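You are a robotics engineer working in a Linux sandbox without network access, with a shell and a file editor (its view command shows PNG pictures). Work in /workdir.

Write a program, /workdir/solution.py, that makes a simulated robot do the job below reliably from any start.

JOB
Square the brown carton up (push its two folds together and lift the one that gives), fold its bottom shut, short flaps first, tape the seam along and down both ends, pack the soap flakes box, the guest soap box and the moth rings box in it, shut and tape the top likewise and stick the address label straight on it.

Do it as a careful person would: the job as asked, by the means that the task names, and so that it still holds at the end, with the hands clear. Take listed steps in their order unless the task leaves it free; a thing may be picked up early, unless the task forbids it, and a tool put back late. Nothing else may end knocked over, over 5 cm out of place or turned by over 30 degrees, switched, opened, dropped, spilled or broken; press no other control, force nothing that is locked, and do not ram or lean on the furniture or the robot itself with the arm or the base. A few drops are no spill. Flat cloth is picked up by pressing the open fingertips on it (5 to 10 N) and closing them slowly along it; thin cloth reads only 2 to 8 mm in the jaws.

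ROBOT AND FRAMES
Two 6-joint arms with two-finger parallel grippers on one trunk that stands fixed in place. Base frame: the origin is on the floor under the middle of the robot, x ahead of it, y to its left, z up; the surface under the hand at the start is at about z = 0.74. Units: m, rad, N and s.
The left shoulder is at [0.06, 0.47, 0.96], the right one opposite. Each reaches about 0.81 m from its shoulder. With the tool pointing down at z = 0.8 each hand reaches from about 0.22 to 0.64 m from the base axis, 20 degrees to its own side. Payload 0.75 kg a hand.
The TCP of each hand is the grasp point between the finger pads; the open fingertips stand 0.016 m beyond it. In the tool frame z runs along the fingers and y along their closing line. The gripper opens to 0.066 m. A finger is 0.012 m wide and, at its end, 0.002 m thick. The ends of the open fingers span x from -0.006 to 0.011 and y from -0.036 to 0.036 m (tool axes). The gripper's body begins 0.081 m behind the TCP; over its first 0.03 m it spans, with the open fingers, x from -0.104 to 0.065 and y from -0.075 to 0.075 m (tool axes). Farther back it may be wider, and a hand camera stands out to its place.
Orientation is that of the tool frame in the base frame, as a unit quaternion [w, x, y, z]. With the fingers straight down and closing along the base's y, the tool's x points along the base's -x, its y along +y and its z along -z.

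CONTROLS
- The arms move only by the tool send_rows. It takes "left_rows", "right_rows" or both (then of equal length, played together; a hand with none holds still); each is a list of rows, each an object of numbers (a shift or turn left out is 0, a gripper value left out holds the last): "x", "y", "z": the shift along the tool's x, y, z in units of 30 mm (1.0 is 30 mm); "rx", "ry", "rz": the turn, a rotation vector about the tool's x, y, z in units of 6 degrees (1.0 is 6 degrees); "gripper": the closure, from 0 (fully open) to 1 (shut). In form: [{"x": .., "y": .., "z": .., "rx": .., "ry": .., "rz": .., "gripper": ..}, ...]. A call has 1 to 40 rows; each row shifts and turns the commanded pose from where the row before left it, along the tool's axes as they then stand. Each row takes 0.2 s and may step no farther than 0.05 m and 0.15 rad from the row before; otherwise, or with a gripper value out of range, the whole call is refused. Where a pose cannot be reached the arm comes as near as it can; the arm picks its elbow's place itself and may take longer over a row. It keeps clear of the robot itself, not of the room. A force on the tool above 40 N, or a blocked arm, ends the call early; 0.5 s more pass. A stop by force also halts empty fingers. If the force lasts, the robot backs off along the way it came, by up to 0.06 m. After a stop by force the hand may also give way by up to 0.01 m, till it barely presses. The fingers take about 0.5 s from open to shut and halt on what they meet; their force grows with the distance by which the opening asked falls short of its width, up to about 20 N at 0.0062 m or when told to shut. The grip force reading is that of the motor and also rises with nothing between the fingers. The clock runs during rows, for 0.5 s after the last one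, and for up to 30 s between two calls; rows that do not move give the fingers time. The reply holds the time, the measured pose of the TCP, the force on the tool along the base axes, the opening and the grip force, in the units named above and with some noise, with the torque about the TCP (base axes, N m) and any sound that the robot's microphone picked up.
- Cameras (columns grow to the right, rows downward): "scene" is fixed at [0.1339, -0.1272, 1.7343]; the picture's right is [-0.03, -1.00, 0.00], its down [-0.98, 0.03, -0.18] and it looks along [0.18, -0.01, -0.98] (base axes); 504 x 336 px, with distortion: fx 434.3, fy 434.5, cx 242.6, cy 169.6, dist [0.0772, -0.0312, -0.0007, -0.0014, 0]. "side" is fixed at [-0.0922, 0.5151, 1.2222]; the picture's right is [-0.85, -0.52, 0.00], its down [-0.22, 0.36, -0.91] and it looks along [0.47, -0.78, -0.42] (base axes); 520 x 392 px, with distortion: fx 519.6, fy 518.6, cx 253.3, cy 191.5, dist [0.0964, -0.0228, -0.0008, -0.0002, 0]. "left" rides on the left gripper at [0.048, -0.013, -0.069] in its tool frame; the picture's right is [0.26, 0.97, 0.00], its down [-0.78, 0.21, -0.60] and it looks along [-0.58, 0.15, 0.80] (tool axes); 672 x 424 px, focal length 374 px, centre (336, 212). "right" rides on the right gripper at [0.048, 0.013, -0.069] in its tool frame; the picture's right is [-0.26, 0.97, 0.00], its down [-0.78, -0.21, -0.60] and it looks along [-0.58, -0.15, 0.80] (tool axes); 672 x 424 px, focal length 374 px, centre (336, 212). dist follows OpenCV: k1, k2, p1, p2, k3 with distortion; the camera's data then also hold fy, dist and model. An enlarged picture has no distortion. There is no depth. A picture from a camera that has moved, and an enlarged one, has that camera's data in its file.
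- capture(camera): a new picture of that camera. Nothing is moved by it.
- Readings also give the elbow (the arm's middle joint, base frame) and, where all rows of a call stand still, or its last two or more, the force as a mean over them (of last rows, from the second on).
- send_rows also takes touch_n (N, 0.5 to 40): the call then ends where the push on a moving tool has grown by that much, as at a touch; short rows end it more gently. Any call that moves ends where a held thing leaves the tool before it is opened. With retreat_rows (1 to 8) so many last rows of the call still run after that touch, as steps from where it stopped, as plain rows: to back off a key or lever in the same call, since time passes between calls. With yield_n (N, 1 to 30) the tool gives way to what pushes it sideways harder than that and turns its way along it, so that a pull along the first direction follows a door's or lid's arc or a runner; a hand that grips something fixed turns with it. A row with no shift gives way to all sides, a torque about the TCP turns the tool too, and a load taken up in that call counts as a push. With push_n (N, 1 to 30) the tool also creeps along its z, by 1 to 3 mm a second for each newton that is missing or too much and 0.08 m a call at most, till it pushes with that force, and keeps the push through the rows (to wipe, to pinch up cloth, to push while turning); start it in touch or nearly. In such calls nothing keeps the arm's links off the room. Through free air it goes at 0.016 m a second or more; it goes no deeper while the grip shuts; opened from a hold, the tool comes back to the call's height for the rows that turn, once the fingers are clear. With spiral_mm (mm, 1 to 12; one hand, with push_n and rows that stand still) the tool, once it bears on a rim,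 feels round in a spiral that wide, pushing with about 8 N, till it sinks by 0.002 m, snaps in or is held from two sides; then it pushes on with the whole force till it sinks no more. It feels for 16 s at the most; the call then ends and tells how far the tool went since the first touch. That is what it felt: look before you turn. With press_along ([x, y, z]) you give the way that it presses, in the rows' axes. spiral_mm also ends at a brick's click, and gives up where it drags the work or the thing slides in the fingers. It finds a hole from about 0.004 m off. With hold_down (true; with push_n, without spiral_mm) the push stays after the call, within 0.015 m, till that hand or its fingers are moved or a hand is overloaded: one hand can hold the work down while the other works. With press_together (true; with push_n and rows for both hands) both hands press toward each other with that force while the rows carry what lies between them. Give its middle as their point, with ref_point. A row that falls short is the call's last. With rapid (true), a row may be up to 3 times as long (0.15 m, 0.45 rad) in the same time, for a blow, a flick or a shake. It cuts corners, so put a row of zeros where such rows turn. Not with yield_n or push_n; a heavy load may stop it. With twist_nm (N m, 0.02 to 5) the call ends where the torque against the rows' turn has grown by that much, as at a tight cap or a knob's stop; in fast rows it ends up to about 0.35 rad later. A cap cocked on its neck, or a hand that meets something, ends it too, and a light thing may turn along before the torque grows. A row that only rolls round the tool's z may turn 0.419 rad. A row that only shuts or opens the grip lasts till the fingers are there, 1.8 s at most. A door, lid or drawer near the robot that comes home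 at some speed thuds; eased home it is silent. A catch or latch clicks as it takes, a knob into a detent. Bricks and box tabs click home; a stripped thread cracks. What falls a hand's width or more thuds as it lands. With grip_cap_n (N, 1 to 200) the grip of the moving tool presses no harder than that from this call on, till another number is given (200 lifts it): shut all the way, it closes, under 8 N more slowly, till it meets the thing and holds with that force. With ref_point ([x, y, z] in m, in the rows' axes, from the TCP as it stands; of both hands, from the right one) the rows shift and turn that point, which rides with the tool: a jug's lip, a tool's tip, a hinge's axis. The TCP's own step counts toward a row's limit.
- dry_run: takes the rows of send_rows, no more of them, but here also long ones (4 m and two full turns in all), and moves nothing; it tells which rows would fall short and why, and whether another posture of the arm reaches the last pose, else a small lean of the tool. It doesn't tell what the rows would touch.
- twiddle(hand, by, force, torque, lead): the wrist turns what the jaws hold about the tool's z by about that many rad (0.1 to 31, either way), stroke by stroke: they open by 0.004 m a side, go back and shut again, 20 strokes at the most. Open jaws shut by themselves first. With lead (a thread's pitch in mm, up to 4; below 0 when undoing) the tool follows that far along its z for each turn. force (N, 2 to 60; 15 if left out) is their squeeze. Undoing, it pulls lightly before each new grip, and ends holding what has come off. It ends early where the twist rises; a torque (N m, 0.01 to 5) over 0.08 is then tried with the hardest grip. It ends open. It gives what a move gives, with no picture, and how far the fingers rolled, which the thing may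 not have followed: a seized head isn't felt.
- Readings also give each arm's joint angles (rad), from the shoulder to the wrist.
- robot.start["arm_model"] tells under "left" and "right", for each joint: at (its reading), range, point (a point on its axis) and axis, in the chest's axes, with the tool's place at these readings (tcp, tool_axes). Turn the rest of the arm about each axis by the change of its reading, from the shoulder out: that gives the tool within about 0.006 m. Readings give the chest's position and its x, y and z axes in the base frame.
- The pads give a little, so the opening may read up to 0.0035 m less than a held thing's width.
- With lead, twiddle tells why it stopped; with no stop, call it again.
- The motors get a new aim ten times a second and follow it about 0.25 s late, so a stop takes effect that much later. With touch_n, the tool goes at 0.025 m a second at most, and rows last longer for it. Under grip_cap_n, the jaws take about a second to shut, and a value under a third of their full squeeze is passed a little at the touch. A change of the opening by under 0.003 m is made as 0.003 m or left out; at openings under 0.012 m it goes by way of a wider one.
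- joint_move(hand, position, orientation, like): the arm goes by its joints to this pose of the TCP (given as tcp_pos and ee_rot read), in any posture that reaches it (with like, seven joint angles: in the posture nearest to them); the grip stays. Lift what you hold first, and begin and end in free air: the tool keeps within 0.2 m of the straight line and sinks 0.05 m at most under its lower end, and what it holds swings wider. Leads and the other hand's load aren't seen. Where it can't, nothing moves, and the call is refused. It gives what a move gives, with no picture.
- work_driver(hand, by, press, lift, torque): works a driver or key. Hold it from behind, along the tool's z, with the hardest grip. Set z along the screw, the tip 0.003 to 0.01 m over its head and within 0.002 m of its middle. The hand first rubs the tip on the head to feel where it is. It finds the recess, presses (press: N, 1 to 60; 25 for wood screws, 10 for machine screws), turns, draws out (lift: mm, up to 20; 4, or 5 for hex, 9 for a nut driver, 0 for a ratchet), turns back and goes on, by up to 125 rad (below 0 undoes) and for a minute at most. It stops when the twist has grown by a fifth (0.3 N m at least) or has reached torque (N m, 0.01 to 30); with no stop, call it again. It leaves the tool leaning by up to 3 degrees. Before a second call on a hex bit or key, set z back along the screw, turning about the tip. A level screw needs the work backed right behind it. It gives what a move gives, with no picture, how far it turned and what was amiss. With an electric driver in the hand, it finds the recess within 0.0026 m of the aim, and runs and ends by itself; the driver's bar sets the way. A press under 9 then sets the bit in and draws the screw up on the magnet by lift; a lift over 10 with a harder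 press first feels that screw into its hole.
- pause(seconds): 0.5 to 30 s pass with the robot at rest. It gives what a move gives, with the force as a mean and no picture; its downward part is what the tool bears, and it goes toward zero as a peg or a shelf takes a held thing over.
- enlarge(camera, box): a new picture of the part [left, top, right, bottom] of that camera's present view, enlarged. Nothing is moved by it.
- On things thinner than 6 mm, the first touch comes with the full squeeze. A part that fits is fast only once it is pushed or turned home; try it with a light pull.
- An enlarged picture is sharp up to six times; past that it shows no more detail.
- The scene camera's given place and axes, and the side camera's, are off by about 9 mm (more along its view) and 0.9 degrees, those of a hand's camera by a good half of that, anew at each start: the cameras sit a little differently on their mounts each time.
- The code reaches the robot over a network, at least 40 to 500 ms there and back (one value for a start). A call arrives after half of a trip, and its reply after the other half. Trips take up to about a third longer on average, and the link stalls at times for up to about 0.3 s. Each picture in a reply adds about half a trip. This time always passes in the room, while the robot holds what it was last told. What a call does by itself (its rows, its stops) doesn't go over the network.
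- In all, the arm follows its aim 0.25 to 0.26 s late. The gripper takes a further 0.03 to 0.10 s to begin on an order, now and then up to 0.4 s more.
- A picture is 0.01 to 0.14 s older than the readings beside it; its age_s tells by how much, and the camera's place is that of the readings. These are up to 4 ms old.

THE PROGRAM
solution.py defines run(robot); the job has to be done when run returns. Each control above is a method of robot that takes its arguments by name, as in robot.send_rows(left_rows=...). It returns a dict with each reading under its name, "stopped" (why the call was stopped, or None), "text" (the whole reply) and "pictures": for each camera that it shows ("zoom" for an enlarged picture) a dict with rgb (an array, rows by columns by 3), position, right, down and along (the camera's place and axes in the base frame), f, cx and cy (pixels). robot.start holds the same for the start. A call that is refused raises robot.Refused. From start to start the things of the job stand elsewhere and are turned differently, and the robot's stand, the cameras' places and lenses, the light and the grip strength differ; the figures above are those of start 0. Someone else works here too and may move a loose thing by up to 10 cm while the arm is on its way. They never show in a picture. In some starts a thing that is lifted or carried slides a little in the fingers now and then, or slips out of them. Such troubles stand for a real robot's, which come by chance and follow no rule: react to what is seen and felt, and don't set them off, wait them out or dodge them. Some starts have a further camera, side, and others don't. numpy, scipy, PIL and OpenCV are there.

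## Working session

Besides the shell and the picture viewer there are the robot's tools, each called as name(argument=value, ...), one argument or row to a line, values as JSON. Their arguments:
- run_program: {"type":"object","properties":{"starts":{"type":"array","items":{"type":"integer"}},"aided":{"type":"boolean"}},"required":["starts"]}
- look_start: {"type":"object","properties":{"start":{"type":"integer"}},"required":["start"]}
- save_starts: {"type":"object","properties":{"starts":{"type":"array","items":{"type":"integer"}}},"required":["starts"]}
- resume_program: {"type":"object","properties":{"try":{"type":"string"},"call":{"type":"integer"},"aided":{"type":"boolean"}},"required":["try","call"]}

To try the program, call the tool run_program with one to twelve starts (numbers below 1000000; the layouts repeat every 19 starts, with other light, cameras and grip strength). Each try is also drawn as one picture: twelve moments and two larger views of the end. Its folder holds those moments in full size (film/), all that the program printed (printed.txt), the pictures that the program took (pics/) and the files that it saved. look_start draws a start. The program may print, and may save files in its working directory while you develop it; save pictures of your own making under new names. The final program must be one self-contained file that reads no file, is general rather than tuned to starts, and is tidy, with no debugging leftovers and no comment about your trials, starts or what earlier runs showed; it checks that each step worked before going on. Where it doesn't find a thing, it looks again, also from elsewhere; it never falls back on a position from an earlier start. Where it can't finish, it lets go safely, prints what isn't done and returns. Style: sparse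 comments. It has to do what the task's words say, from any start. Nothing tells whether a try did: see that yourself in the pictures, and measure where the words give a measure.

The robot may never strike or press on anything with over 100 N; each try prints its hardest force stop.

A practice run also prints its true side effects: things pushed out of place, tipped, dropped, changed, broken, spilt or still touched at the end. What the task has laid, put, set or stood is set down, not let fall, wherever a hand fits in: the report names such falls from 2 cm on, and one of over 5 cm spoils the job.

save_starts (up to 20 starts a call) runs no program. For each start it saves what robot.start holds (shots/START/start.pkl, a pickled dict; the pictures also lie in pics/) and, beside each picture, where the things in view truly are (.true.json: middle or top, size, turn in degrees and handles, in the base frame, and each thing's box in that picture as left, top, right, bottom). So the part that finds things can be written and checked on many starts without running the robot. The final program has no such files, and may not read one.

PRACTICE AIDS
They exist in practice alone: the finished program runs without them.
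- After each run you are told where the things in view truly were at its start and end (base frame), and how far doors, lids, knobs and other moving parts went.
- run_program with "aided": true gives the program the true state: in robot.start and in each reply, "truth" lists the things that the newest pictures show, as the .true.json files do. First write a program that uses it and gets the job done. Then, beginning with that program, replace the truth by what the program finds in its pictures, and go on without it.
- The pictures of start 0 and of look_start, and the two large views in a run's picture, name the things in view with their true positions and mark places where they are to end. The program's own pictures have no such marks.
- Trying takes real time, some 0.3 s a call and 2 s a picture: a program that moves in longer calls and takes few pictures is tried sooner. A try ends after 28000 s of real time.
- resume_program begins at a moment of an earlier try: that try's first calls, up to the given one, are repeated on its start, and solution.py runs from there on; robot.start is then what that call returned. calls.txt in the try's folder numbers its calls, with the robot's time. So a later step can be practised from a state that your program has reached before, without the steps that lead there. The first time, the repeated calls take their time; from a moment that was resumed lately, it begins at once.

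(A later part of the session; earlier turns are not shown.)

run_program(
  starts=[0,1,3,5,7,9,12,14],
  aided=true,
)

```text
start 0: the program ran to its end; ended at 1545 s after 775 calls; force stops 0; side effects: none; picture: runs/076_start0/film.png
truly, at the start (base frame, m): brown carton middle [0.344, -0.189, 0.742], turned -103.0 degrees; soap flakes box middle [0.309, 0.015, 0.77], turned 15.0 degrees; brown carton inside top [0.303, -0.18, 0.818], turned -103.0 degrees; guest soap box middle [0.327, 0.127, 0.76], turned -74.0 degrees; moth rings box middle [0.227, 0.054, 0.771], turned -115.0 degrees; address label middle [0.468, 0.078, 0.815], turned -112.0 degrees; label feeder middle [0.492, 0.068, 0.777], turned -112.0 degrees; brown carton back wall middle [0.31, -0.335, 0.751], turned to 178.0 degrees (shut 90.0, open 0.0); brown carton back top flap middle [0.394, -0.355, 0.751], turned to 0.0 degrees (shut 90.0, open 0.0); brown carton back bottom flap middle [0.226, -0.316, 0.751], turned to 0.0 degrees (shut 90.0, open 0.0); brown carton left bottom flap middle [0.271, -0.141, 0.748], turned to 0.0 degrees (shut 90.0, open 0.0); brown carton front top flap middle [0.428, -0.209, 0.742], turned to 0.0 degrees (shut 90.0, open 0.0); brown carton left wall middle [0.351, -0.16, 0.748], turned to 2.0 degrees (shut 90.0, open 0.0); brown carton left top flap middle [0.432, -0.179, 0.748], turned to 0.0 degrees (shut 90.0, open 0.0); brown carton front bottom flap middle [0.26, -0.17, 0.742], turned to 0.0 degrees (shut 90.0, open 0.0); carton leaflet middle [0.615, -0.26, 0.873], turned -97.0 degrees
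truly, at the end (base frame, m): brown carton middle [0.418, -0.113, 0.79], turned -93.0 degrees; soap flakes box middle [0.351, -0.15, 0.777], turned -92.0 degrees; brown carton inside top [0.341, -0.109, 0.748], turned -93.0 degrees; guest soap box middle [0.314, -0.072, 0.767], turned -94.0 degrees; moth rings box middle [0.384, -0.084, 0.778], turned 177.0 degrees; address label middle [0.31, -0.102, 0.84], turned 177.0 degrees; red tape gun middle [0.386, -0.633, 0.769], turned -22.0 degrees
truly, parts that move: brown carton back wall turns from 90 (shut) to 0 (open) degrees: 178 at the start, 87.7 to 178 on the way, 90.5 at the end; brown carton back top flap turns from 90 (shut) to 0 (open) degrees: 0 at the start, -46.4 to 90.4 on the way, 90.2 at the end; brown carton back bottom flap turns from 90 (shut) to 0 (open) degrees: 0 at the start, -1.6 to 90.3 on the way, 90 at the end; brown carton left bottom flap turns from 90 (shut) to 0 (open) degrees: 0 at the start, 0 to 90.4 on the way, 89.7 at the end; brown carton front top flap turns from 90 (shut) to 0 (open) degrees: 0 at the start, -48.2 to 90.3 on the way, 90.2 at the end; brown carton left wall turns from 90 (shut) to 0 (open) degrees: 2 at the start, 2 to 92.3 on the way, 89.5 at the end; brown carton left top flap turns from 90 (shut) to 0 (open) degrees: 0 at the start, -54.8 to 91.8 on the way, 89.9 at the end; brown carton front bottom flap turns from 90 (shut) to 0 (open) degrees: 0 at the start, -5.9 to 90.3 on the way, 90 at the end
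finished | call 775 real 1845

start 1: the program ran to its end; ended at 1133 s after 687 calls; force stops 0; side effects: parcel gun is still touched; picture: runs/076_start1/film.png
truly, at the start (base frame, m): brown carton middle [0.424, -0.168, 0.742], turned -107.0 degrees; soap flakes box middle [0.466, 0.095, 0.77], turned -91.0 degrees; brown carton inside top [0.384, -0.156, 0.818], turned -107.0 degrees; guest soap box middle [0.436, 0.196, 0.76], turned -29.0 degrees; moth rings box middle [0.283, 0.086, 0.771], turned -85.0 degrees; address label middle [0.601, 0.123, 0.815], turned -106.0 degrees; brown carton front bottom flap middle [0.342, -0.143, 0.742], turned to 0.0 degrees (shut 90.0, open 0.0); brown carton left wall middle [0.433, -0.139, 0.748], turned to 2.0 degrees (shut 90.0, open 0.0); brown carton left bottom flap middle [0.354, -0.115, 0.748], turned to 0.0 degrees (shut 90.0, open 0.0); brown carton back wall middle [0.381, -0.312, 0.751], turned to 178.0 degrees (shut 90.0, open 0.0); brown carton back bottom flap middle [0.298, -0.287, 0.751], turned to 0.0 degrees (shut 90.0, open 0.0); brown carton right wall middle [0.372, -0.341, 0.744], turned to 2.0 degrees (shut 90.0, open 0.0); brown carton right bottom flap middle [0.293, -0.317, 0.744], turned to -0.0 degrees (shut 90.0, open 0.0); brown carton left top flap middle [0.512, -0.163, 0.748], turned to 0.0 degrees (shut 90.0, open 0.0); brown carton front top flap middle [0.507, -0.193, 0.742], turned to 0.0 degrees (shut 90.0, open 0.0); brown carton back top flap middle [0.464, -0.337, 0.751], turned to 0.0 degrees (shut 90.0, open 0.0)
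truly, at the end (base frame, m): brown carton middle [0.251, -0.158, 0.864], turned -116.0 degrees; soap flakes box middle [0.457, 0.348, 0.77], turned 0.0 degrees; brown carton inside top [0.32, -0.192, 0.906], turned -116.0 degrees; guest soap box middle [0.314, 0.371, 0.76], turned -45.0 degrees; moth rings box middle [0.484, 0.246, 0.771], turned -90.0 degrees; address label middle [0.601, 0.123, 0.815], turned -106.0 degrees; red tape gun middle [0.344, -0.53, 1.07], turned -65.0 degrees; brown carton left bottom flap middle [0.347, -0.132, 0.908], turned to 90.0 degrees (shut 90.0, open 0.0); brown carton left wall middle [0.366, -0.099, 0.864], turned to 87.4 degrees (shut 90.0, open 0.0); brown carton front bottom flap middle [0.285, -0.175, 0.912], turned to 90.3 degrees (shut 90.0, open 0.0); brown carton back bottom flap middle [0.352, -0.214, 0.912], turned to 89.9 degrees (shut 90.0, open 0.0); brown carton right bottom flap middle [0.289, -0.257, 0.908], turned to 90.0 degrees (shut 90.0, open 0.0); brown carton left top flap middle [0.366, -0.099, 0.782], turned to -0.0 degrees (shut 90.0, open 0.0); brown carton back wall middle [0.386, -0.231, 0.864], turned to 92.6 degrees (shut 90.0, open 0.0); brown carton front top flap middle [0.251, -0.158, 0.778], turned to 0.0 degrees (shut 90.0, open 0.0); brown carton right wall middle [0.271, -0.29, 0.864], turned to 87.4 degrees (shut 90.0, open 0.0)
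truly, parts that move: brown carton front bottom flap turns from 90 (shut) to 0 (open) degrees: 0 at the start, -5.8 to 90.4 on the way, 90.3 at the end; brown carton left wall turns from 90 (shut) to 0 (open) degrees: 2 at the start, 2 to 92.7 on the way, 87.4 at the end; brown carton left bottom flap turns from 90 (shut) to 0 (open) degrees: 0 at the start, 0 to 93.8 on the way, 90 at the end; brown carton back wall turns from 90 (shut) to 0 (open) degrees: 178 at the start, 87.3 to 178 on the way, 92.6 at the end; brown carton back bottom flap turns from 90 (shut) to 0 (open) degrees: 0 at the start, -4.6 to 90.1 on the way, 89.9 at the end; brown carton right wall turns from 90 (shut) to 0 (open) degrees: 2 at the start, 2 to 92.7 on the way, 87.4 at the end; brown carton right bottom flap turns from 90 (shut) to 0 (open) degrees: -0 at the start, -0 to 93.9 on the way, 90 at the end; brown carton left top flap turns from 90 (shut) to 0 (open) degrees: 0 at the start, 0 to 0 on the way, -0 at the end
98 park_box.near the soap flakes box is not to be seen; trying again
419 hold_end.away the tape does not hold the flaps; trying again
480 hold_end.away the tape does not hold the flaps; trying again
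584 hold_end.away the tape does not hold the flaps; trying again
665 to show_gun no room for the right hand to work; trying again
682 to show_gun no room for the right hand to work
5 tape the bottom: Trouble('it failed five times') | call 687 real 1408

start 3: the program ran to its end; ended at 425 s after 289 calls; force stops 1, the hardest at 40 N; side effects: none; picture: runs/076_start3/film.png
truly, at the start (base frame, m): soap flakes box middle [0.317, 0.153, 0.77], turned -96.0 degrees; brown carton inside top [0.272, -0.063, 0.818], turned -81.0 degrees; guest soap box middle [0.281, 0.281, 0.76], turned 80.0 degrees; moth rings box middle [0.222, 0.181, 0.771], turned -79.0 degrees; address label middle [0.473, 0.24, 0.815], turned -116.0 degrees; brown carton left wall middle [0.309, -0.027, 0.748], turned to 2.0 degrees (shut 90.0, open 0.0); brown carton left top flap middle [0.39, -0.014, 0.748], turned to 0.0 degrees (shut 90.0, open 0.0); brown carton front top flap middle [0.399, -0.044, 0.742], turned to 0.0 degrees (shut 90.0, open 0.0); brown carton left bottom flap middle [0.227, -0.04, 0.748], turned to 0.0 degrees (shut 90.0, open 0.0); brown carton front bottom flap middle [0.228, -0.07, 0.742], turned to 0.0 degrees (shut 90.0, open 0.0); brown carton back wall middle [0.336, -0.205, 0.751], turned to 178.0 degrees (shut 90.0, open 0.0); brown carton back top flap middle [0.422, -0.192, 0.751], turned to 0.0 degrees (shut 90.0, open 0.0); brown carton right wall middle [0.341, -0.235, 0.744], turned to 2.0 degrees (shut 90.0, open 0.0); brown carton back bottom flap middle [0.251, -0.218, 0.751], turned to 0.0 degrees (shut 90.0, open 0.0); brown carton right top flap middle [0.422, -0.222, 0.744], turned to -0.0 degrees (shut 90.0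, open 0.0); label feeder middle [0.496, 0.229, 0.777], turned -116.0 degrees
truly, at the end (base frame, m): brown carton middle [0.342, 0.036, 0.742], turned -94.0 degrees; soap flakes box middle [0.426, 0.395, 0.77], turned -135.0 degrees; brown carton inside top [0.3, 0.039, 0.818], turned -94.0 degrees; guest soap box middle [0.277, 0.396, 0.76], turned 135.0 degrees; moth rings box middle [0.352, 0.469, 0.771], turned -90.0 degrees; address label middle [0.473, 0.24, 0.815], turned -116.0 degrees; brown carton back wall middle [0.333, -0.092, 0.823], turned to 149.2 degrees (shut 90.0, open 0.0); brown carton left wall middle [0.346, 0.078, 0.784], turned to 30.8 degrees (shut 90.0, open 0.0); brown carton back top flap middle [0.419, -0.099, 0.822], turned to 0.0 degrees (shut 90.0, open 0.0); brown carton right wall middle [0.33, -0.134, 0.781], turned to 30.8 degrees (shut 90.0, open 0.0); brown carton back bottom flap middle [0.247, -0.086, 0.822], turned to 0.1 degrees (shut 90.0, open 0.0); brown carton left bottom flap middle [0.263, 0.084, 0.784], turned to 0.2 degrees (shut 90.0, open 0.0); brown carton right top flap middle [0.412, -0.14, 0.781], turned to 1.2 degrees (shut 90.0, open 0.0); brown carton left top flap middle [0.428, 0.071, 0.784], turned to 0.2 degrees (shut 90.0, open 0.0); brown carton right bottom flap middle [0.248, -0.127, 0.781], turned to 1.2 degrees (shut 90.0, open 0.0); label feeder middle [0.496, 0.229, 0.777], turned -116.0 degrees
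truly, parts that move: brown carton left wall turns from 90 (shut) to 0 (open) degrees: 2 at the start, 2 to 82.9 on the way, 30.8 at the end; brown carton left top flap turns from 90 (shut) to 0 (open) degrees: 0 at the start, 0 to 0.2 on the way, 0.2 at the end; brown carton front top flap turns from 90 (shut) to 0 (open) degrees: 0 at the start, 0 to 0.5 on the way, 0.5 at the end; brown carton left bottom flap turns from 90 (shut) to 0 (open) degrees: 0 at the start, 0 to 0.2 on the way, 0.2 at the end; brown carton front bottom flap turns from 90 (shut) to 0 (open) degrees: 0 at the start, 0 to 0.1 on the way, 0.1 at the end; brown carton back wall turns from 90 (shut) to 0 (open) degrees: 178 at the start, 97.1 to 178 on the way, 149.2 at the end; brown carton back top flap turns from 90 (shut) to 0 (open) degrees: 0 at the start, 0 to 0 on the way, 0 at the end; brown carton right wall turns from 90 (shut) to 0 (open) degrees: 2 at the start, 2 to 82.9 on the way, 30.8 at the end
181 stop_fold.upright a hand was stopped; trying again
215 to stop_fold no room for the left hand to work; trying again
238 to stop_fold no room for the left hand to work; trying again
261 to stop_fold no room for the left hand to work; trying again
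284 to stop_fold no room for the left hand to work
2 square the carton up: Trouble('it failed five times') | call 289 real 415

start 5: the program ran to its end; ended at 862 s after 645 calls; force stops 0; side effects: none; picture: runs/076_start5/film.png
truly, at the start (base frame, m): brown carton middle [0.295, -0.076, 0.742], turned -76.0 degrees; soap flakes box middle [0.325, 0.109, 0.77], turned 108.0 degrees; brown carton inside top [0.254, -0.087, 0.818], turned -76.0 degrees; guest soap box middle [0.33, 0.199, 0.76], turned -111.0 degrees; moth rings box middle [0.229, 0.177, 0.771], turned -105.0 degrees; address label middle [0.487, 0.167, 0.815], turned -85.0 degrees; label feeder middle [0.513, 0.17, 0.777], turned -85.0 degrees; brown carton back wall middle [0.331, -0.222, 0.751], turned to 178.0 degrees (shut 90.0, open 0.0); brown carton back top flap middle [0.415, -0.201, 0.751], turned to 0.0 degrees (shut 90.0, open 0.0); brown carton left top flap middle [0.367, -0.027, 0.748], turned to 0.0 degrees (shut 90.0, open 0.0); brown carton left wall middle [0.287, -0.047, 0.748], turned to 2.0 degrees (shut 90.0, open 0.0); brown carton front top flap middle [0.379, -0.055, 0.742], turned to 0.0 degrees (shut 90.0, open 0.0); brown carton back bottom flap middle [0.247, -0.243, 0.751], turned to 0.0 degrees (shut 90.0, open 0.0); brown carton front bottom flap middle [0.211, -0.097, 0.742], turned to 0.0 degrees (shut 90.0, open 0.0); brown carton left bottom flap middle [0.207, -0.067, 0.748], turned to 0.0 degrees (shut 90.0, open 0.0); carton leaflet middle [0.584, -0.128, 0.873], turned -89.0 degrees
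truly, at the end (base frame, m): brown carton middle [0.31, -0.027, 0.742], turned -88.0 degrees; soap flakes box middle [0.446, 0.319, 0.77], turned -179.0 degrees; brown carton inside top [0.268, -0.028, 0.818], turned -88.0 degrees; guest soap box middle [0.347, 0.432, 0.76], turned -90.0 degrees; moth rings box middle [0.247, 0.405, 0.771], turned -89.0 degrees; address label middle [0.487, 0.167, 0.815], turned -85.0 degrees; brown carton left wall middle [0.309, 0.003, 0.748], turned to 2.0 degrees (shut 90.0, open 0.0); brown carton right wall middle [0.316, -0.207, 0.744], turned to 2.0 degrees (shut 90.0, open 0.0); brown carton left top flap middle [0.391, 0.006, 0.748], turned to 0.0 degrees (shut 90.0, open 0.0); brown carton right top flap middle [0.399, -0.204, 0.744], turned to -0.0 degrees (shut 90.0, open 0.0); brown carton back wall middle [0.315, -0.177, 0.751], turned to 178.0 degrees (shut 90.0, open 0.0); brown carton left bottom flap middle [0.227, 0.0, 0.748], turned to 0.0 degrees (shut 90.0, open 0.0); brown carton front top flap middle [0.396, -0.024, 0.742], turned to 0.0 degrees (shut 90.0, open 0.0); brown carton right bottom flap middle [0.234, -0.21, 0.744], turned to -0.0 degrees (shut 90.0, open 0.0); brown carton back top flap middle [0.402, -0.174, 0.751], turned to 0.0 degrees (shut 90.0, open 0.0); brown carton front bottom flap middle [0.224, -0.03, 0.742], turned to 0.0 degrees (shut 90.0, open 0.0)
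truly, parts that move: brown carton back wall turns from 90 (shut) to 0 (open) degrees: 178 at the start, 178 to 178 on the way, 178 at the end; brown carton back top flap turns from 90 (shut) to 0 (open) degrees: 0 at the start, 0 to 0 on the way, 0 at the end; brown carton left top flap turns from 90 (shut) to 0 (open) degrees: 0 at the start, 0 to 0 on the way, 0 at the end; brown carton left wall turns from 90 (shut) to 0 (open) degrees: 2 at the start, 2 to 2 on the way, 2 at the end; brown carton front top flap turns from 90 (shut) to 0 (open) degrees: 0 at the start, 0 to 0 on the way, 0 at the end; brown carton back bottom flap turns from 90 (shut) to 0 (open) degrees: 0 at the start, 0 to 0 on the way, 0 at the end; brown carton front bottom flap turns from 90 (shut) to 0 (open) degrees: 0 at the start, 0 to 0 on the way, 0 at the end; brown carton left bottom flap turns from 90 (shut) to 0 (open) degrees: 0 at the start, 0 to 0 on the way, 0 at the end
232 slide.away the carton does not come to its place; trying again
334 slide.away the carton does not come to its place; trying again
436 slide.away the carton does not come to its place; trying again
538 slide.away the carton does not come to its place; trying again
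640 slide.away the carton does not come to its place
2 square the carton up: Trouble('it failed five times') | call 645 real 799

start 7: the program ran to its end; ended at 433 s after 286 calls; force stops 0; side effects: none; picture: runs/076_start7/film.png
truly, at the start (base frame, m): brown carton middle [0.422, -0.251, 0.742], turned -97.0 degrees; soap flakes box middle [0.399, -0.053, 0.77], turned 38.0 degrees; brown carton inside top [0.38, -0.246, 0.818], turned -97.0 degrees; guest soap box middle [0.402, 0.087, 0.76], turned -6.0 degrees; moth rings box middle [0.301, 0.048, 0.771], turned 85.0 degrees; address label middle [0.536, 0.014, 0.815], turned -71.0 degrees; label feeder middle [0.561, 0.022, 0.777], turned -71.0 degrees; brown carton back bottom flap middle [0.319, -0.389, 0.751], turned to 0.0 degrees (shut 90.0, open 0.0); brown carton front bottom flap middle [0.336, -0.24, 0.742], turned to 0.0 degrees (shut 90.0, open 0.0); brown carton left bottom flap middle [0.344, -0.211, 0.748], turned to 0.0 degrees (shut 90.0, open 0.0); brown carton back wall middle [0.404, -0.399, 0.751], turned to 178.0 degrees (shut 90.0, open 0.0); brown carton right bottom flap middle [0.319, -0.42, 0.744], turned to -0.0 degrees (shut 90.0, open 0.0); brown carton left wall middle [0.426, -0.221, 0.748], turned to 2.0 degrees (shut 90.0, open 0.0); brown carton right wall middle [0.401, -0.43, 0.744], turned to 2.0 degrees (shut 90.0, open 0.0); brown carton back top flap middle [0.49, -0.41, 0.751], turned to 0.0 degrees (shut 90.0, open 0.0); brown carton front top flap middle [0.508, -0.261, 0.742], turned to 0.0 degrees (shut 90.0, open 0.0)
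truly, at the end (base frame, m): brown carton middle [0.347, -0.026, 0.742], turned -146.0 degrees; soap flakes box middle [0.521, 0.35, 0.77], turned 90.0 degrees; brown carton inside top [0.323, 0.009, 0.818], turned -146.0 degrees; guest soap box middle [0.476, 0.227, 0.76], turned -90.0 degrees; moth rings box middle [0.427, 0.325, 0.771], turned 1.0 degrees; address label middle [0.536, 0.014, 0.815], turned -71.0 degrees; brown carton back top flap middle [0.27, -0.181, 0.751], turned to 0.0 degrees (shut 90.0, open 0.0); brown carton left bottom flap middle [0.326, 0.059, 0.748], turned to 0.0 degrees (shut 90.0, open 0.0); brown carton right top flap middle [0.242, -0.194, 0.744], turned to -0.0 degrees (shut 90.0, open 0.0); brown carton front bottom flap middle [0.299, 0.046, 0.742], turned to 0.1 degrees (shut 90.0, open 0.0); brown carton back wall middle [0.222, -0.109, 0.751], turned to 178.0 degrees (shut 90.0, open 0.0); brown carton left wall middle [0.372, -0.009, 0.748], turned to 2.0 degrees (shut 90.0, open 0.0); brown carton back bottom flap middle [0.174, -0.037, 0.751], turned to 0.3 degrees (shut 90.0, open 0.0); brown carton front top flap middle [0.394, -0.098, 0.742], turned to 0.0 degrees (shut 90.0, open 0.0); brown carton left top flap middle [0.417, -0.078, 0.748], turned to 0.3 degrees (shut 90.0, open 0.0); label feeder middle [0.561, 0.022, 0.777], turned -71.0 degrees
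truly, parts that move: brown carton back bottom flap turns from 90 (shut) to 0 (open) degrees: 0 at the start, 0 to 0.3 on the way, 0.3 at the end; brown carton front bottom flap turns from 90 (shut) to 0 (open) degrees: 0 at the start, 0 to 0.1 on the way, 0.1 at the end; brown carton left bottom flap turns from 90 (shut) to 0 (open) degrees: 0 at the start, 0 to 0 on the way, 0 at the end; brown carton back wall turns from 90 (shut) to 0 (open) degrees: 178 at the start, 178 to 178 on the way, 178 at the end; brown carton right bottom flap turns from 90 (shut) to 0 (open) degrees: -0 at the start, -0 to -0 on the way, -0 at the end; brown carton left wall turns from 90 (shut) to 0 (open) degrees: 2 at the start, 2 to 2 on the way, 2 at the end; brown carton right wall turns from 90 (shut) to 0 (open) degrees: 2 at the start, 2 to 2 on the way, 2 at the end; brown carton back top flap turns from 90 (shut) to 0 (open) degrees: 0 at the start, 0 to 0 on the way, 0 at the end
195 to slide no room for the left hand to work; trying again
218 to slide no room for the left hand to work; trying again
239 to slide no room for the left hand to work; trying again
260 to slide no room for the left hand to work; trying again
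281 to slide no room for the left hand to work
2 square the carton up: Trouble('it failed five times') | call 286 real 412

start 9: the program ran to its end; ended at 1309 s after 718 calls; force stops 0; side effects: none; picture: runs/076_start9/film.png
truly, at the start (base frame, m): brown carton middle [0.349, -0.131, 0.742], turned -93.0 degrees; soap flakes box middle [0.337, 0.082, 0.77], turned -97.0 degrees; brown carton inside top [0.307, -0.128, 0.818], turned -93.0 degrees; guest soap box middle [0.336, 0.19, 0.76], turned -134.0 degrees; moth rings box middle [0.225, 0.115, 0.771], turned -115.0 degrees; address label middle [0.486, 0.107, 0.815], turned -75.0 degrees; brown carton back wall middle [0.34, -0.28, 0.751], turned to 178.0 degrees (shut 90.0, open 0.0); brown carton back top flap middle [0.426, -0.286, 0.751], turned to 0.0 degrees (shut 90.0, open 0.0); carton leaflet middle [0.592, -0.22, 0.873], turned -85.0 degrees; brown carton right wall middle [0.338, -0.311, 0.744], turned to 2.0 degrees (shut 90.0, open 0.0); brown carton left wall middle [0.351, -0.101, 0.748], turned to 2.0 degrees (shut 90.0, open 0.0); brown carton back bottom flap middle [0.254, -0.275, 0.751], turned to 0.0 degrees (shut 90.0, open 0.0); brown carton right top flap middle [0.42, -0.315, 0.744], turned to -0.0 degrees (shut 90.0, open 0.0); brown carton front top flap middle [0.435, -0.136, 0.742], turned to 0.0 degrees (shut 90.0, open 0.0); brown carton left top flap middle [0.433, -0.106, 0.748], turned to 0.0 degrees (shut 90.0, open 0.0); brown carton right bottom flap middle [0.256, -0.306, 0.744], turned to -0.0 degrees (shut 90.0, open 0.0)
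truly, at the end (base frame, m): brown carton middle [0.279, -0.141, 0.864], turned -91.0 degrees; soap flakes box middle [0.45, 0.303, 0.77], turned -90.0 degrees; brown carton inside top [0.355, -0.142, 0.906], turned -91.0 degrees; guest soap box middle [0.258, 0.398, 0.76], turned -89.0 degrees; moth rings box middle [0.377, 0.426, 0.771], turned -90.0 degrees; address label middle [0.486, 0.107, 0.815], turned -75.0 degrees; brown carton right bottom flap middle [0.354, -0.211, 0.908], turned to 90.0 degrees (shut 90.0, open 0.0); brown carton right wall middle [0.354, -0.249, 0.864], turned to 89.8 degrees (shut 90.0, open 0.0); red tape gun middle [0.381, -0.424, 0.767], turned 138.0 degrees
truly, parts that move: brown carton back wall turns from 90 (shut) to 0 (open) degrees: 178 at the start, 87.2 to 178 on the way, 90.2 at the end; brown carton back top flap turns from 90 (shut) to 0 (open) degrees: 0 at the start, -3 to 2.7 on the way, 0.5 at the end; brown carton right wall turns from 90 (shut) to 0 (open) degrees: 2 at the start, 2 to 92.8 on the way, 89.8 at the end; brown carton left wall turns from 90 (shut) to 0 (open) degrees: 2 at the start, 2 to 92.8 on the way, 89.8 at the end; brown carton back bottom flap turns from 90 (shut) to 0 (open) degrees: 0 at the start, -1.5 to 90.3 on the way, 90.3 at the end; brown carton right top flap turns from 90 (shut) to 0 (open) degrees: -0 at the start, -0 to 1 on the way, 1 at the end; brown carton front top flap turns from 90 (shut) to 0 (open) degrees: 0 at the start, 0 to 3.9 on the way, 0.7 at the end; brown carton left top flap turns from 90 (shut) to 0 (open) degrees: 0 at the start, 0 to 0 on the way, -0 at the end
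120 park_box.near the moth rings box is not to be seen; trying again
382 tape_right.edge a hand was stopped; trying again
465 recover the tape gun is lost; trying again
550 recover the tape gun is lost; trying again
631 recover the tape gun is lost; trying again
713 recover the tape gun is lost
5 tape the bottom: Trouble('it failed five times') | call 718 real 1433

start 12: the program ran to its end; ended at 833 s after 555 calls; force stops 0; side effects: parcel gun is still touched; picture: runs/076_start12/film.png
truly, at the start (base frame, m): brown carton middle [0.477, -0.179, 0.742], turned -82.0 degrees; soap flakes box middle [0.41, 0.114, 0.77], turned -94.0 degrees; brown carton inside top [0.435, -0.185, 0.818], turned -82.0 degrees; guest soap box middle [0.448, 0.23, 0.76], turned -92.0 degrees; moth rings box middle [0.322, 0.153, 0.771], turned -96.0 degrees; address label middle [0.553, 0.154, 0.815], turned -76.0 degrees; brown carton left bottom flap middle [0.391, -0.161, 0.748], turned to 0.0 degrees (shut 90.0, open 0.0); label feeder middle [0.578, 0.16, 0.777], turned -76.0 degrees; brown carton front bottom flap middle [0.391, -0.192, 0.742], turned to 0.0 degrees (shut 90.0, open 0.0); brown carton left wall middle [0.472, -0.15, 0.748], turned to 2.0 degrees (shut 90.0, open 0.0); brown carton back bottom flap middle [0.413, -0.34, 0.751], turned to 0.0 degrees (shut 90.0, open 0.0); brown carton left top flap middle [0.554, -0.138, 0.748], turned to 0.0 degrees (shut 90.0, open 0.0); brown carton right bottom flap middle [0.421, -0.369, 0.744], turned to -0.0 degrees (shut 90.0, open 0.0); brown carton front top flap middle [0.562, -0.167, 0.742], turned to 0.0 degrees (shut 90.0, open 0.0); brown carton back wall middle [0.498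, -0.328, 0.751], turned to 178.0 degrees (shut 90.0, open 0.0)
truly, at the end (base frame, m): brown carton middle [0.284, -0.12, 0.864], turned -93.0 degrees; soap flakes box middle [0.458, 0.338, 0.77], turned 1.0 degrees; brown carton inside top [0.36, -0.124, 0.906], turned -93.0 degrees; guest soap box middle [0.459, 0.438, 0.76], turned 0.0 degrees; moth rings box middle [0.33, 0.49, 0.771], turned 179.0 degrees; address label middle [0.553, 0.154, 0.815], turned -76.0 degrees; red tape gun middle [0.357, -0.526, 1.094], turned -17.0 degrees; brown carton right bottom flap middle [0.357, -0.193, 0.91], turned to 87.2 degrees (shut 90.0, open 0.0)
truly, parts that move: brown carton left bottom flap turns from 90 (shut) to 0 (open) degrees: 0 at the start, 0 to 90 on the way, 87.5 at the end; brown carton front bottom flap turns from 90 (shut) to 0 (open) degrees: 0 at the start, -3.2 to 90.3 on the way, 51.6 at the end; brown carton left wall turns from 90 (shut) to 0 (open) degrees: 2 at the start, 2 to 92.3 on the way, 89.4 at the end; brown carton back bottom flap turns from 90 (shut) to 0 (open) degrees: 0 at the start, -4.1 to 87.2 on the way, 46.9 at the end; brown carton left top flap turns from 90 (shut) to 0 (open) degrees: 0 at the start, 0 to 0 on the way, -0 at the end; brown carton right bottom flap turns from 90 (shut) to 0 (open) degrees: -0 at the start, -0 to 94.2 on the way, 87.2 at the end; brown carton front top flap turns from 90 (shut) to 0 (open) degrees: 0 at the start, -1.3 to 2 on the way, 0.4 at the end; brown carton back wall turns from 90 (shut) to 0 (open) degrees: 178 at the start, 87.7 to 178 on the way, 90.6 at the end
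340 to tape_right no room for the right hand to work; trying again
379 park_box.near the moth rings box has moved; trying again
435 recover the moth rings box is lost; trying again
491 recover the moth rings box is lost; trying again
550 recover the moth rings box is lost
5 tape the bottom: Trouble('it failed five times') | call 555 real 957

start 14: the program ran to its end; ended at 1576 s after 861 calls; force stops 0; side effects: none; picture: runs/076_start14/film.png
truly, at the start (base frame, m): brown carton middle [0.402, -0.058, 0.742], turned -70.0 degrees; soap flakes box middle [0.449, 0.158, 0.77], turned -108.0 degrees; brown carton inside top [0.363, -0.072, 0.818], turned -70.0 degrees; guest soap box middle [0.413, 0.255, 0.76], turned -88.0 degrees; moth rings box middle [0.32, 0.122, 0.771], turned -101.0 degrees; address label middle [0.552, 0.153, 0.815], turned -93.0 degrees; brown carton left bottom flap middle [0.314, -0.058, 0.748], turned to 0.0 degrees (shut 90.0, open 0.0); brown carton front bottom flap middle [0.321, -0.087, 0.742], turned to 0.0 degrees (shut 90.0, open 0.0); brown carton back bottom flap middle [0.373, -0.228, 0.751], turned to 0.0 degrees (shut 90.0, open 0.0); brown carton left wall middle [0.392, -0.029, 0.748], turned to 2.0 degrees (shut 90.0, open 0.0); brown carton back wall middle [0.454, -0.198, 0.751], turned to 178.0 degrees (shut 90.0, open 0.0); brown carton right bottom flap middle [0.387, -0.255, 0.744], turned to -0.0 degrees (shut 90.0, open 0.0); brown carton right wall middle [0.464, -0.227, 0.744], turned to 2.0 degrees (shut 90.0, open 0.0); brown carton left top flap middle [0.469, -0.001, 0.748], turned to 0.0 degrees (shut 90.0, open 0.0); brown carton front top flap middle [0.483, -0.028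, 0.742], turned to 0.0 degrees (shut 90.0, open 0.0); brown carton back top flap middle [0.535, -0.169, 0.751], turned to 0.0 degrees (shut 90.0, open 0.0)
truly, at the end (base frame, m): brown carton middle [0.432, -0.109, 0.79], turned -88.0 degrees; soap flakes box middle [0.373, -0.151, 0.777], turned -90.0 degrees; brown carton inside top [0.355, -0.112, 0.748], turned -88.0 degrees; guest soap box middle [0.319, -0.074, 0.767], turned -91.0 degrees; moth rings box middle [0.391, -0.075, 0.778], turned 90.0 degrees; address label middle [0.325, -0.104, 0.84], turned -178.0 degrees
truly, parts that move: brown carton left bottom flap turns from 90 (shut) to 0 (open) degrees: 0 at the start, 0 to 92.6 on the way, 89.7 at the end; brown carton front bottom flap turns from 90 (shut) to 0 (open) degrees: 0 at the start, -5.3 to 90.4 on the way, 90 at the end; brown carton back bottom flap turns from 90 (shut) to 0 (open) degrees: 0 at the start, -2.4 to 90.3 on the way, 90 at the end; brown carton left wall turns from 90 (shut) to 0 (open) degrees: 2 at the start, 2 to 92.5 on the way, 92.2 at the end; brown carton back wall turns from 90 (shut) to 0 (open) degrees: 178 at the start, 87.4 to 178 on the way, 87.8 at the end; brown carton right bottom flap turns from 90 (shut) to 0 (open) degrees: -0 at the start, -0 to 92.6 on the way, 89.7 at the end; brown carton right wall turns from 90 (shut) to 0 (open) degrees: 2 at the start, 2 to 92.4 on the way, 92.2 at the end; brown carton left top flap turns from 90 (shut) to 0 (open) degrees: 0 at the start, -54.6 to 92.5 on the way, 89.8 at the end
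501 to pack_box the moth rings box has moved; trying again
615 hold_long.near the left hand cannot reach where it has to go; trying again
finished | call 861 real 1903
```

View /workdir/runs/076_start0/film.png

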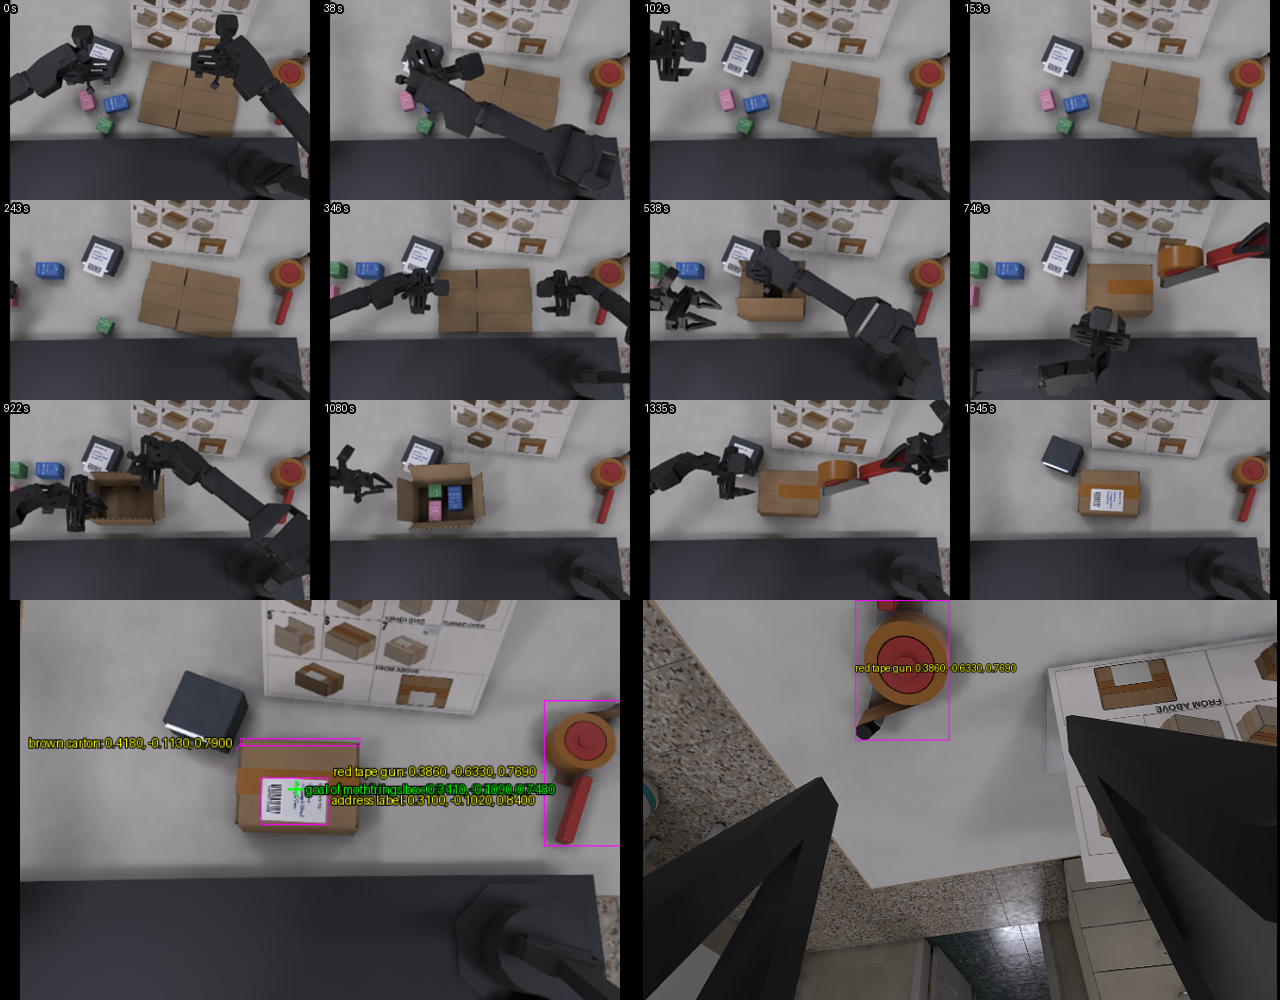

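```bash
cd /workdir && cat tools/lg.sh tools/load.py
```

```text
#!/bin/bash
# lg.sh RUN FROMSTEP [TOSTEP] [grep pattern]
awk -v a=$2 -v b=${3:-99} '$2=="STEP"{s=$3} s>=a&&s<=b' /workdir/runs/$1/log.txt | grep -E "${4:-.}" | sed 's/ send_ / /; s/, /,/g; s/  */ /g' | cut -c1-${W:-190}
import pickle,glob,json,sys,time
from PIL import Image
exec(''.join(open(f).read() for f in sorted(glob.glob('/workdir/p/[a-j]_*.py'))))
np.set_printoptions(precision=3,suppress=True,linewidth=200)
def pic_files(d): return sorted((f for f in glob.glob(f'{d}/pics/*.png') if not f.split('/')[-1].startswith('000_')),key=lambda f:int(f.split('/')[-1].split('_')[0]))
def load_view(f,shot,fix):
    n,name,given,shape=shot[:4]
    p=json.load(open(f[:-3]+'json')); p['rgb']=np.array(Image.open(f).convert('RGB'))
    return View(name,p,given,fix[name],shape,None)
def load_survey(s):
    d=sorted(glob.glob(f'/workdir/runs/*_start{s}/survey.pkl'))[-1][:-11]; shots,fix,cloud,truth=pickle.load(open(d+'/survey.pkl','rb'))
    V=[load_view(f,x,fix) for f,x in zip(pic_files(d),shots)]
    for n in fix:
        w=table_tint([v for v in V if v.name==n])
        for v in V:
            if v.name==n: v.white=w
    return V,fix,cloud,truth
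def sheet(ims,cols,out='/workdir/view/a.png',scale=1):
    h=max(i.shape[0] for i in ims); w=max(i.shape[1] for i in ims); M=np.zeros((h*-(-len(ims)//cols),w*cols,3),np.uint8)
    for k,i in enumerate(ims):
        if i.ndim==2: i=np.dstack([i]*3)
        M[k//cols*h:k//cols*h+i.shape[0],k%cols*w:k%cols*w+i.shape[1]]=i
    Image.fromarray(cv2.resize(M,None,fx=scale,fy=scale,interpolation=cv2.INTER_AREA)).save(out)
def draw(view,*things,colour=(0,255,0)):
    im=view.rgb.copy()
    for t in things:
        e=Edges(t,view,0.006)
        for p,sil in zip(view.project(e.points),e.outer): cv2.circle(im,tuple(int(round(a)) for a in p),0,colour if sil else (255,255,0),-1)
    return im
def load_things(s):
    T,leaflet,edges,fix=pickle.load(open(f'/workdir/shots/{s}/things.pkl','rb'))
    return {n:globals()[c](**v) for n,(c,v) in T.items()},leaflet,edges,fix
def make_room(s):
    exec(open('/workdir/tools/dry.py').read(),D:={})
    things,leaflet,edges,fix=load_things(s); arms=Arms(D['Fake'](globals(),s)); room=Room(arms)
    for h in HANDS: arms.offset[h]=fix[h][6:]
    room.near_edge,room.left_edge=edges; room.put('leaflet',leaflet)
    for n in('label feeder','tape gun'): room.put(n,things[n].bulk(),0.015)
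    return room,things
exec(''.join(open(f).read() for f in sorted(glob.glob('/workdir/p/[k-l]_*.py'))))
class _U(pickle.Unpickler):
    def persistent_load(s,k): return None if k=='*' else globals()[k]
def state(run,i): return _U(open(f'/workdir/runs/{run}/state{i}.pkl','rb')).load()[0]
def data(run):
    D=_U(open(f'/workdir/runs/{run}/data.pkl','rb')).load(); F=pic_files(f'/workdir/runs/{run}'); D['files']=F[len(F)-len(D['shots']):]
    def view(i):
        v=load_view(D['files'][i],D['shots'][i],D['fix']); v.white=D['white'][v.name]; return v
    D['view']=view; return D
def low(room,needs): return [(n.make.__name__+n.hand[0] if isinstance(n,Stroke) else i, round(1000*v)) for i,n in enumerate(needs) if (v:=(rate(room,n) if isinstance(n,Stroke) else room.spare(n,('carton',)) if isinstance(n,np.ndarray) else n))<0.01]
def tips(D,a,b,hands=HANDS):
    """true fingertip middle after calls a..b"""
    for n,tag,k,r,heard in D['trace']:
        if a<=n<=b and k!='pause':
            out=[]
            for h in hands:
                A=Arms.__new__(Arms); A.last=r; p,R=forward(h,A.read_joints(h)+D['fix'][h][6:])
                out+=[h[0].upper(),((p+R@vec(.0035,0,.016))*1000).round(1),'y',R[:,1].round(2),'F',np.round(r[h+'_wrist_force'])]
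            print(n,tag,*out,*heard)
```

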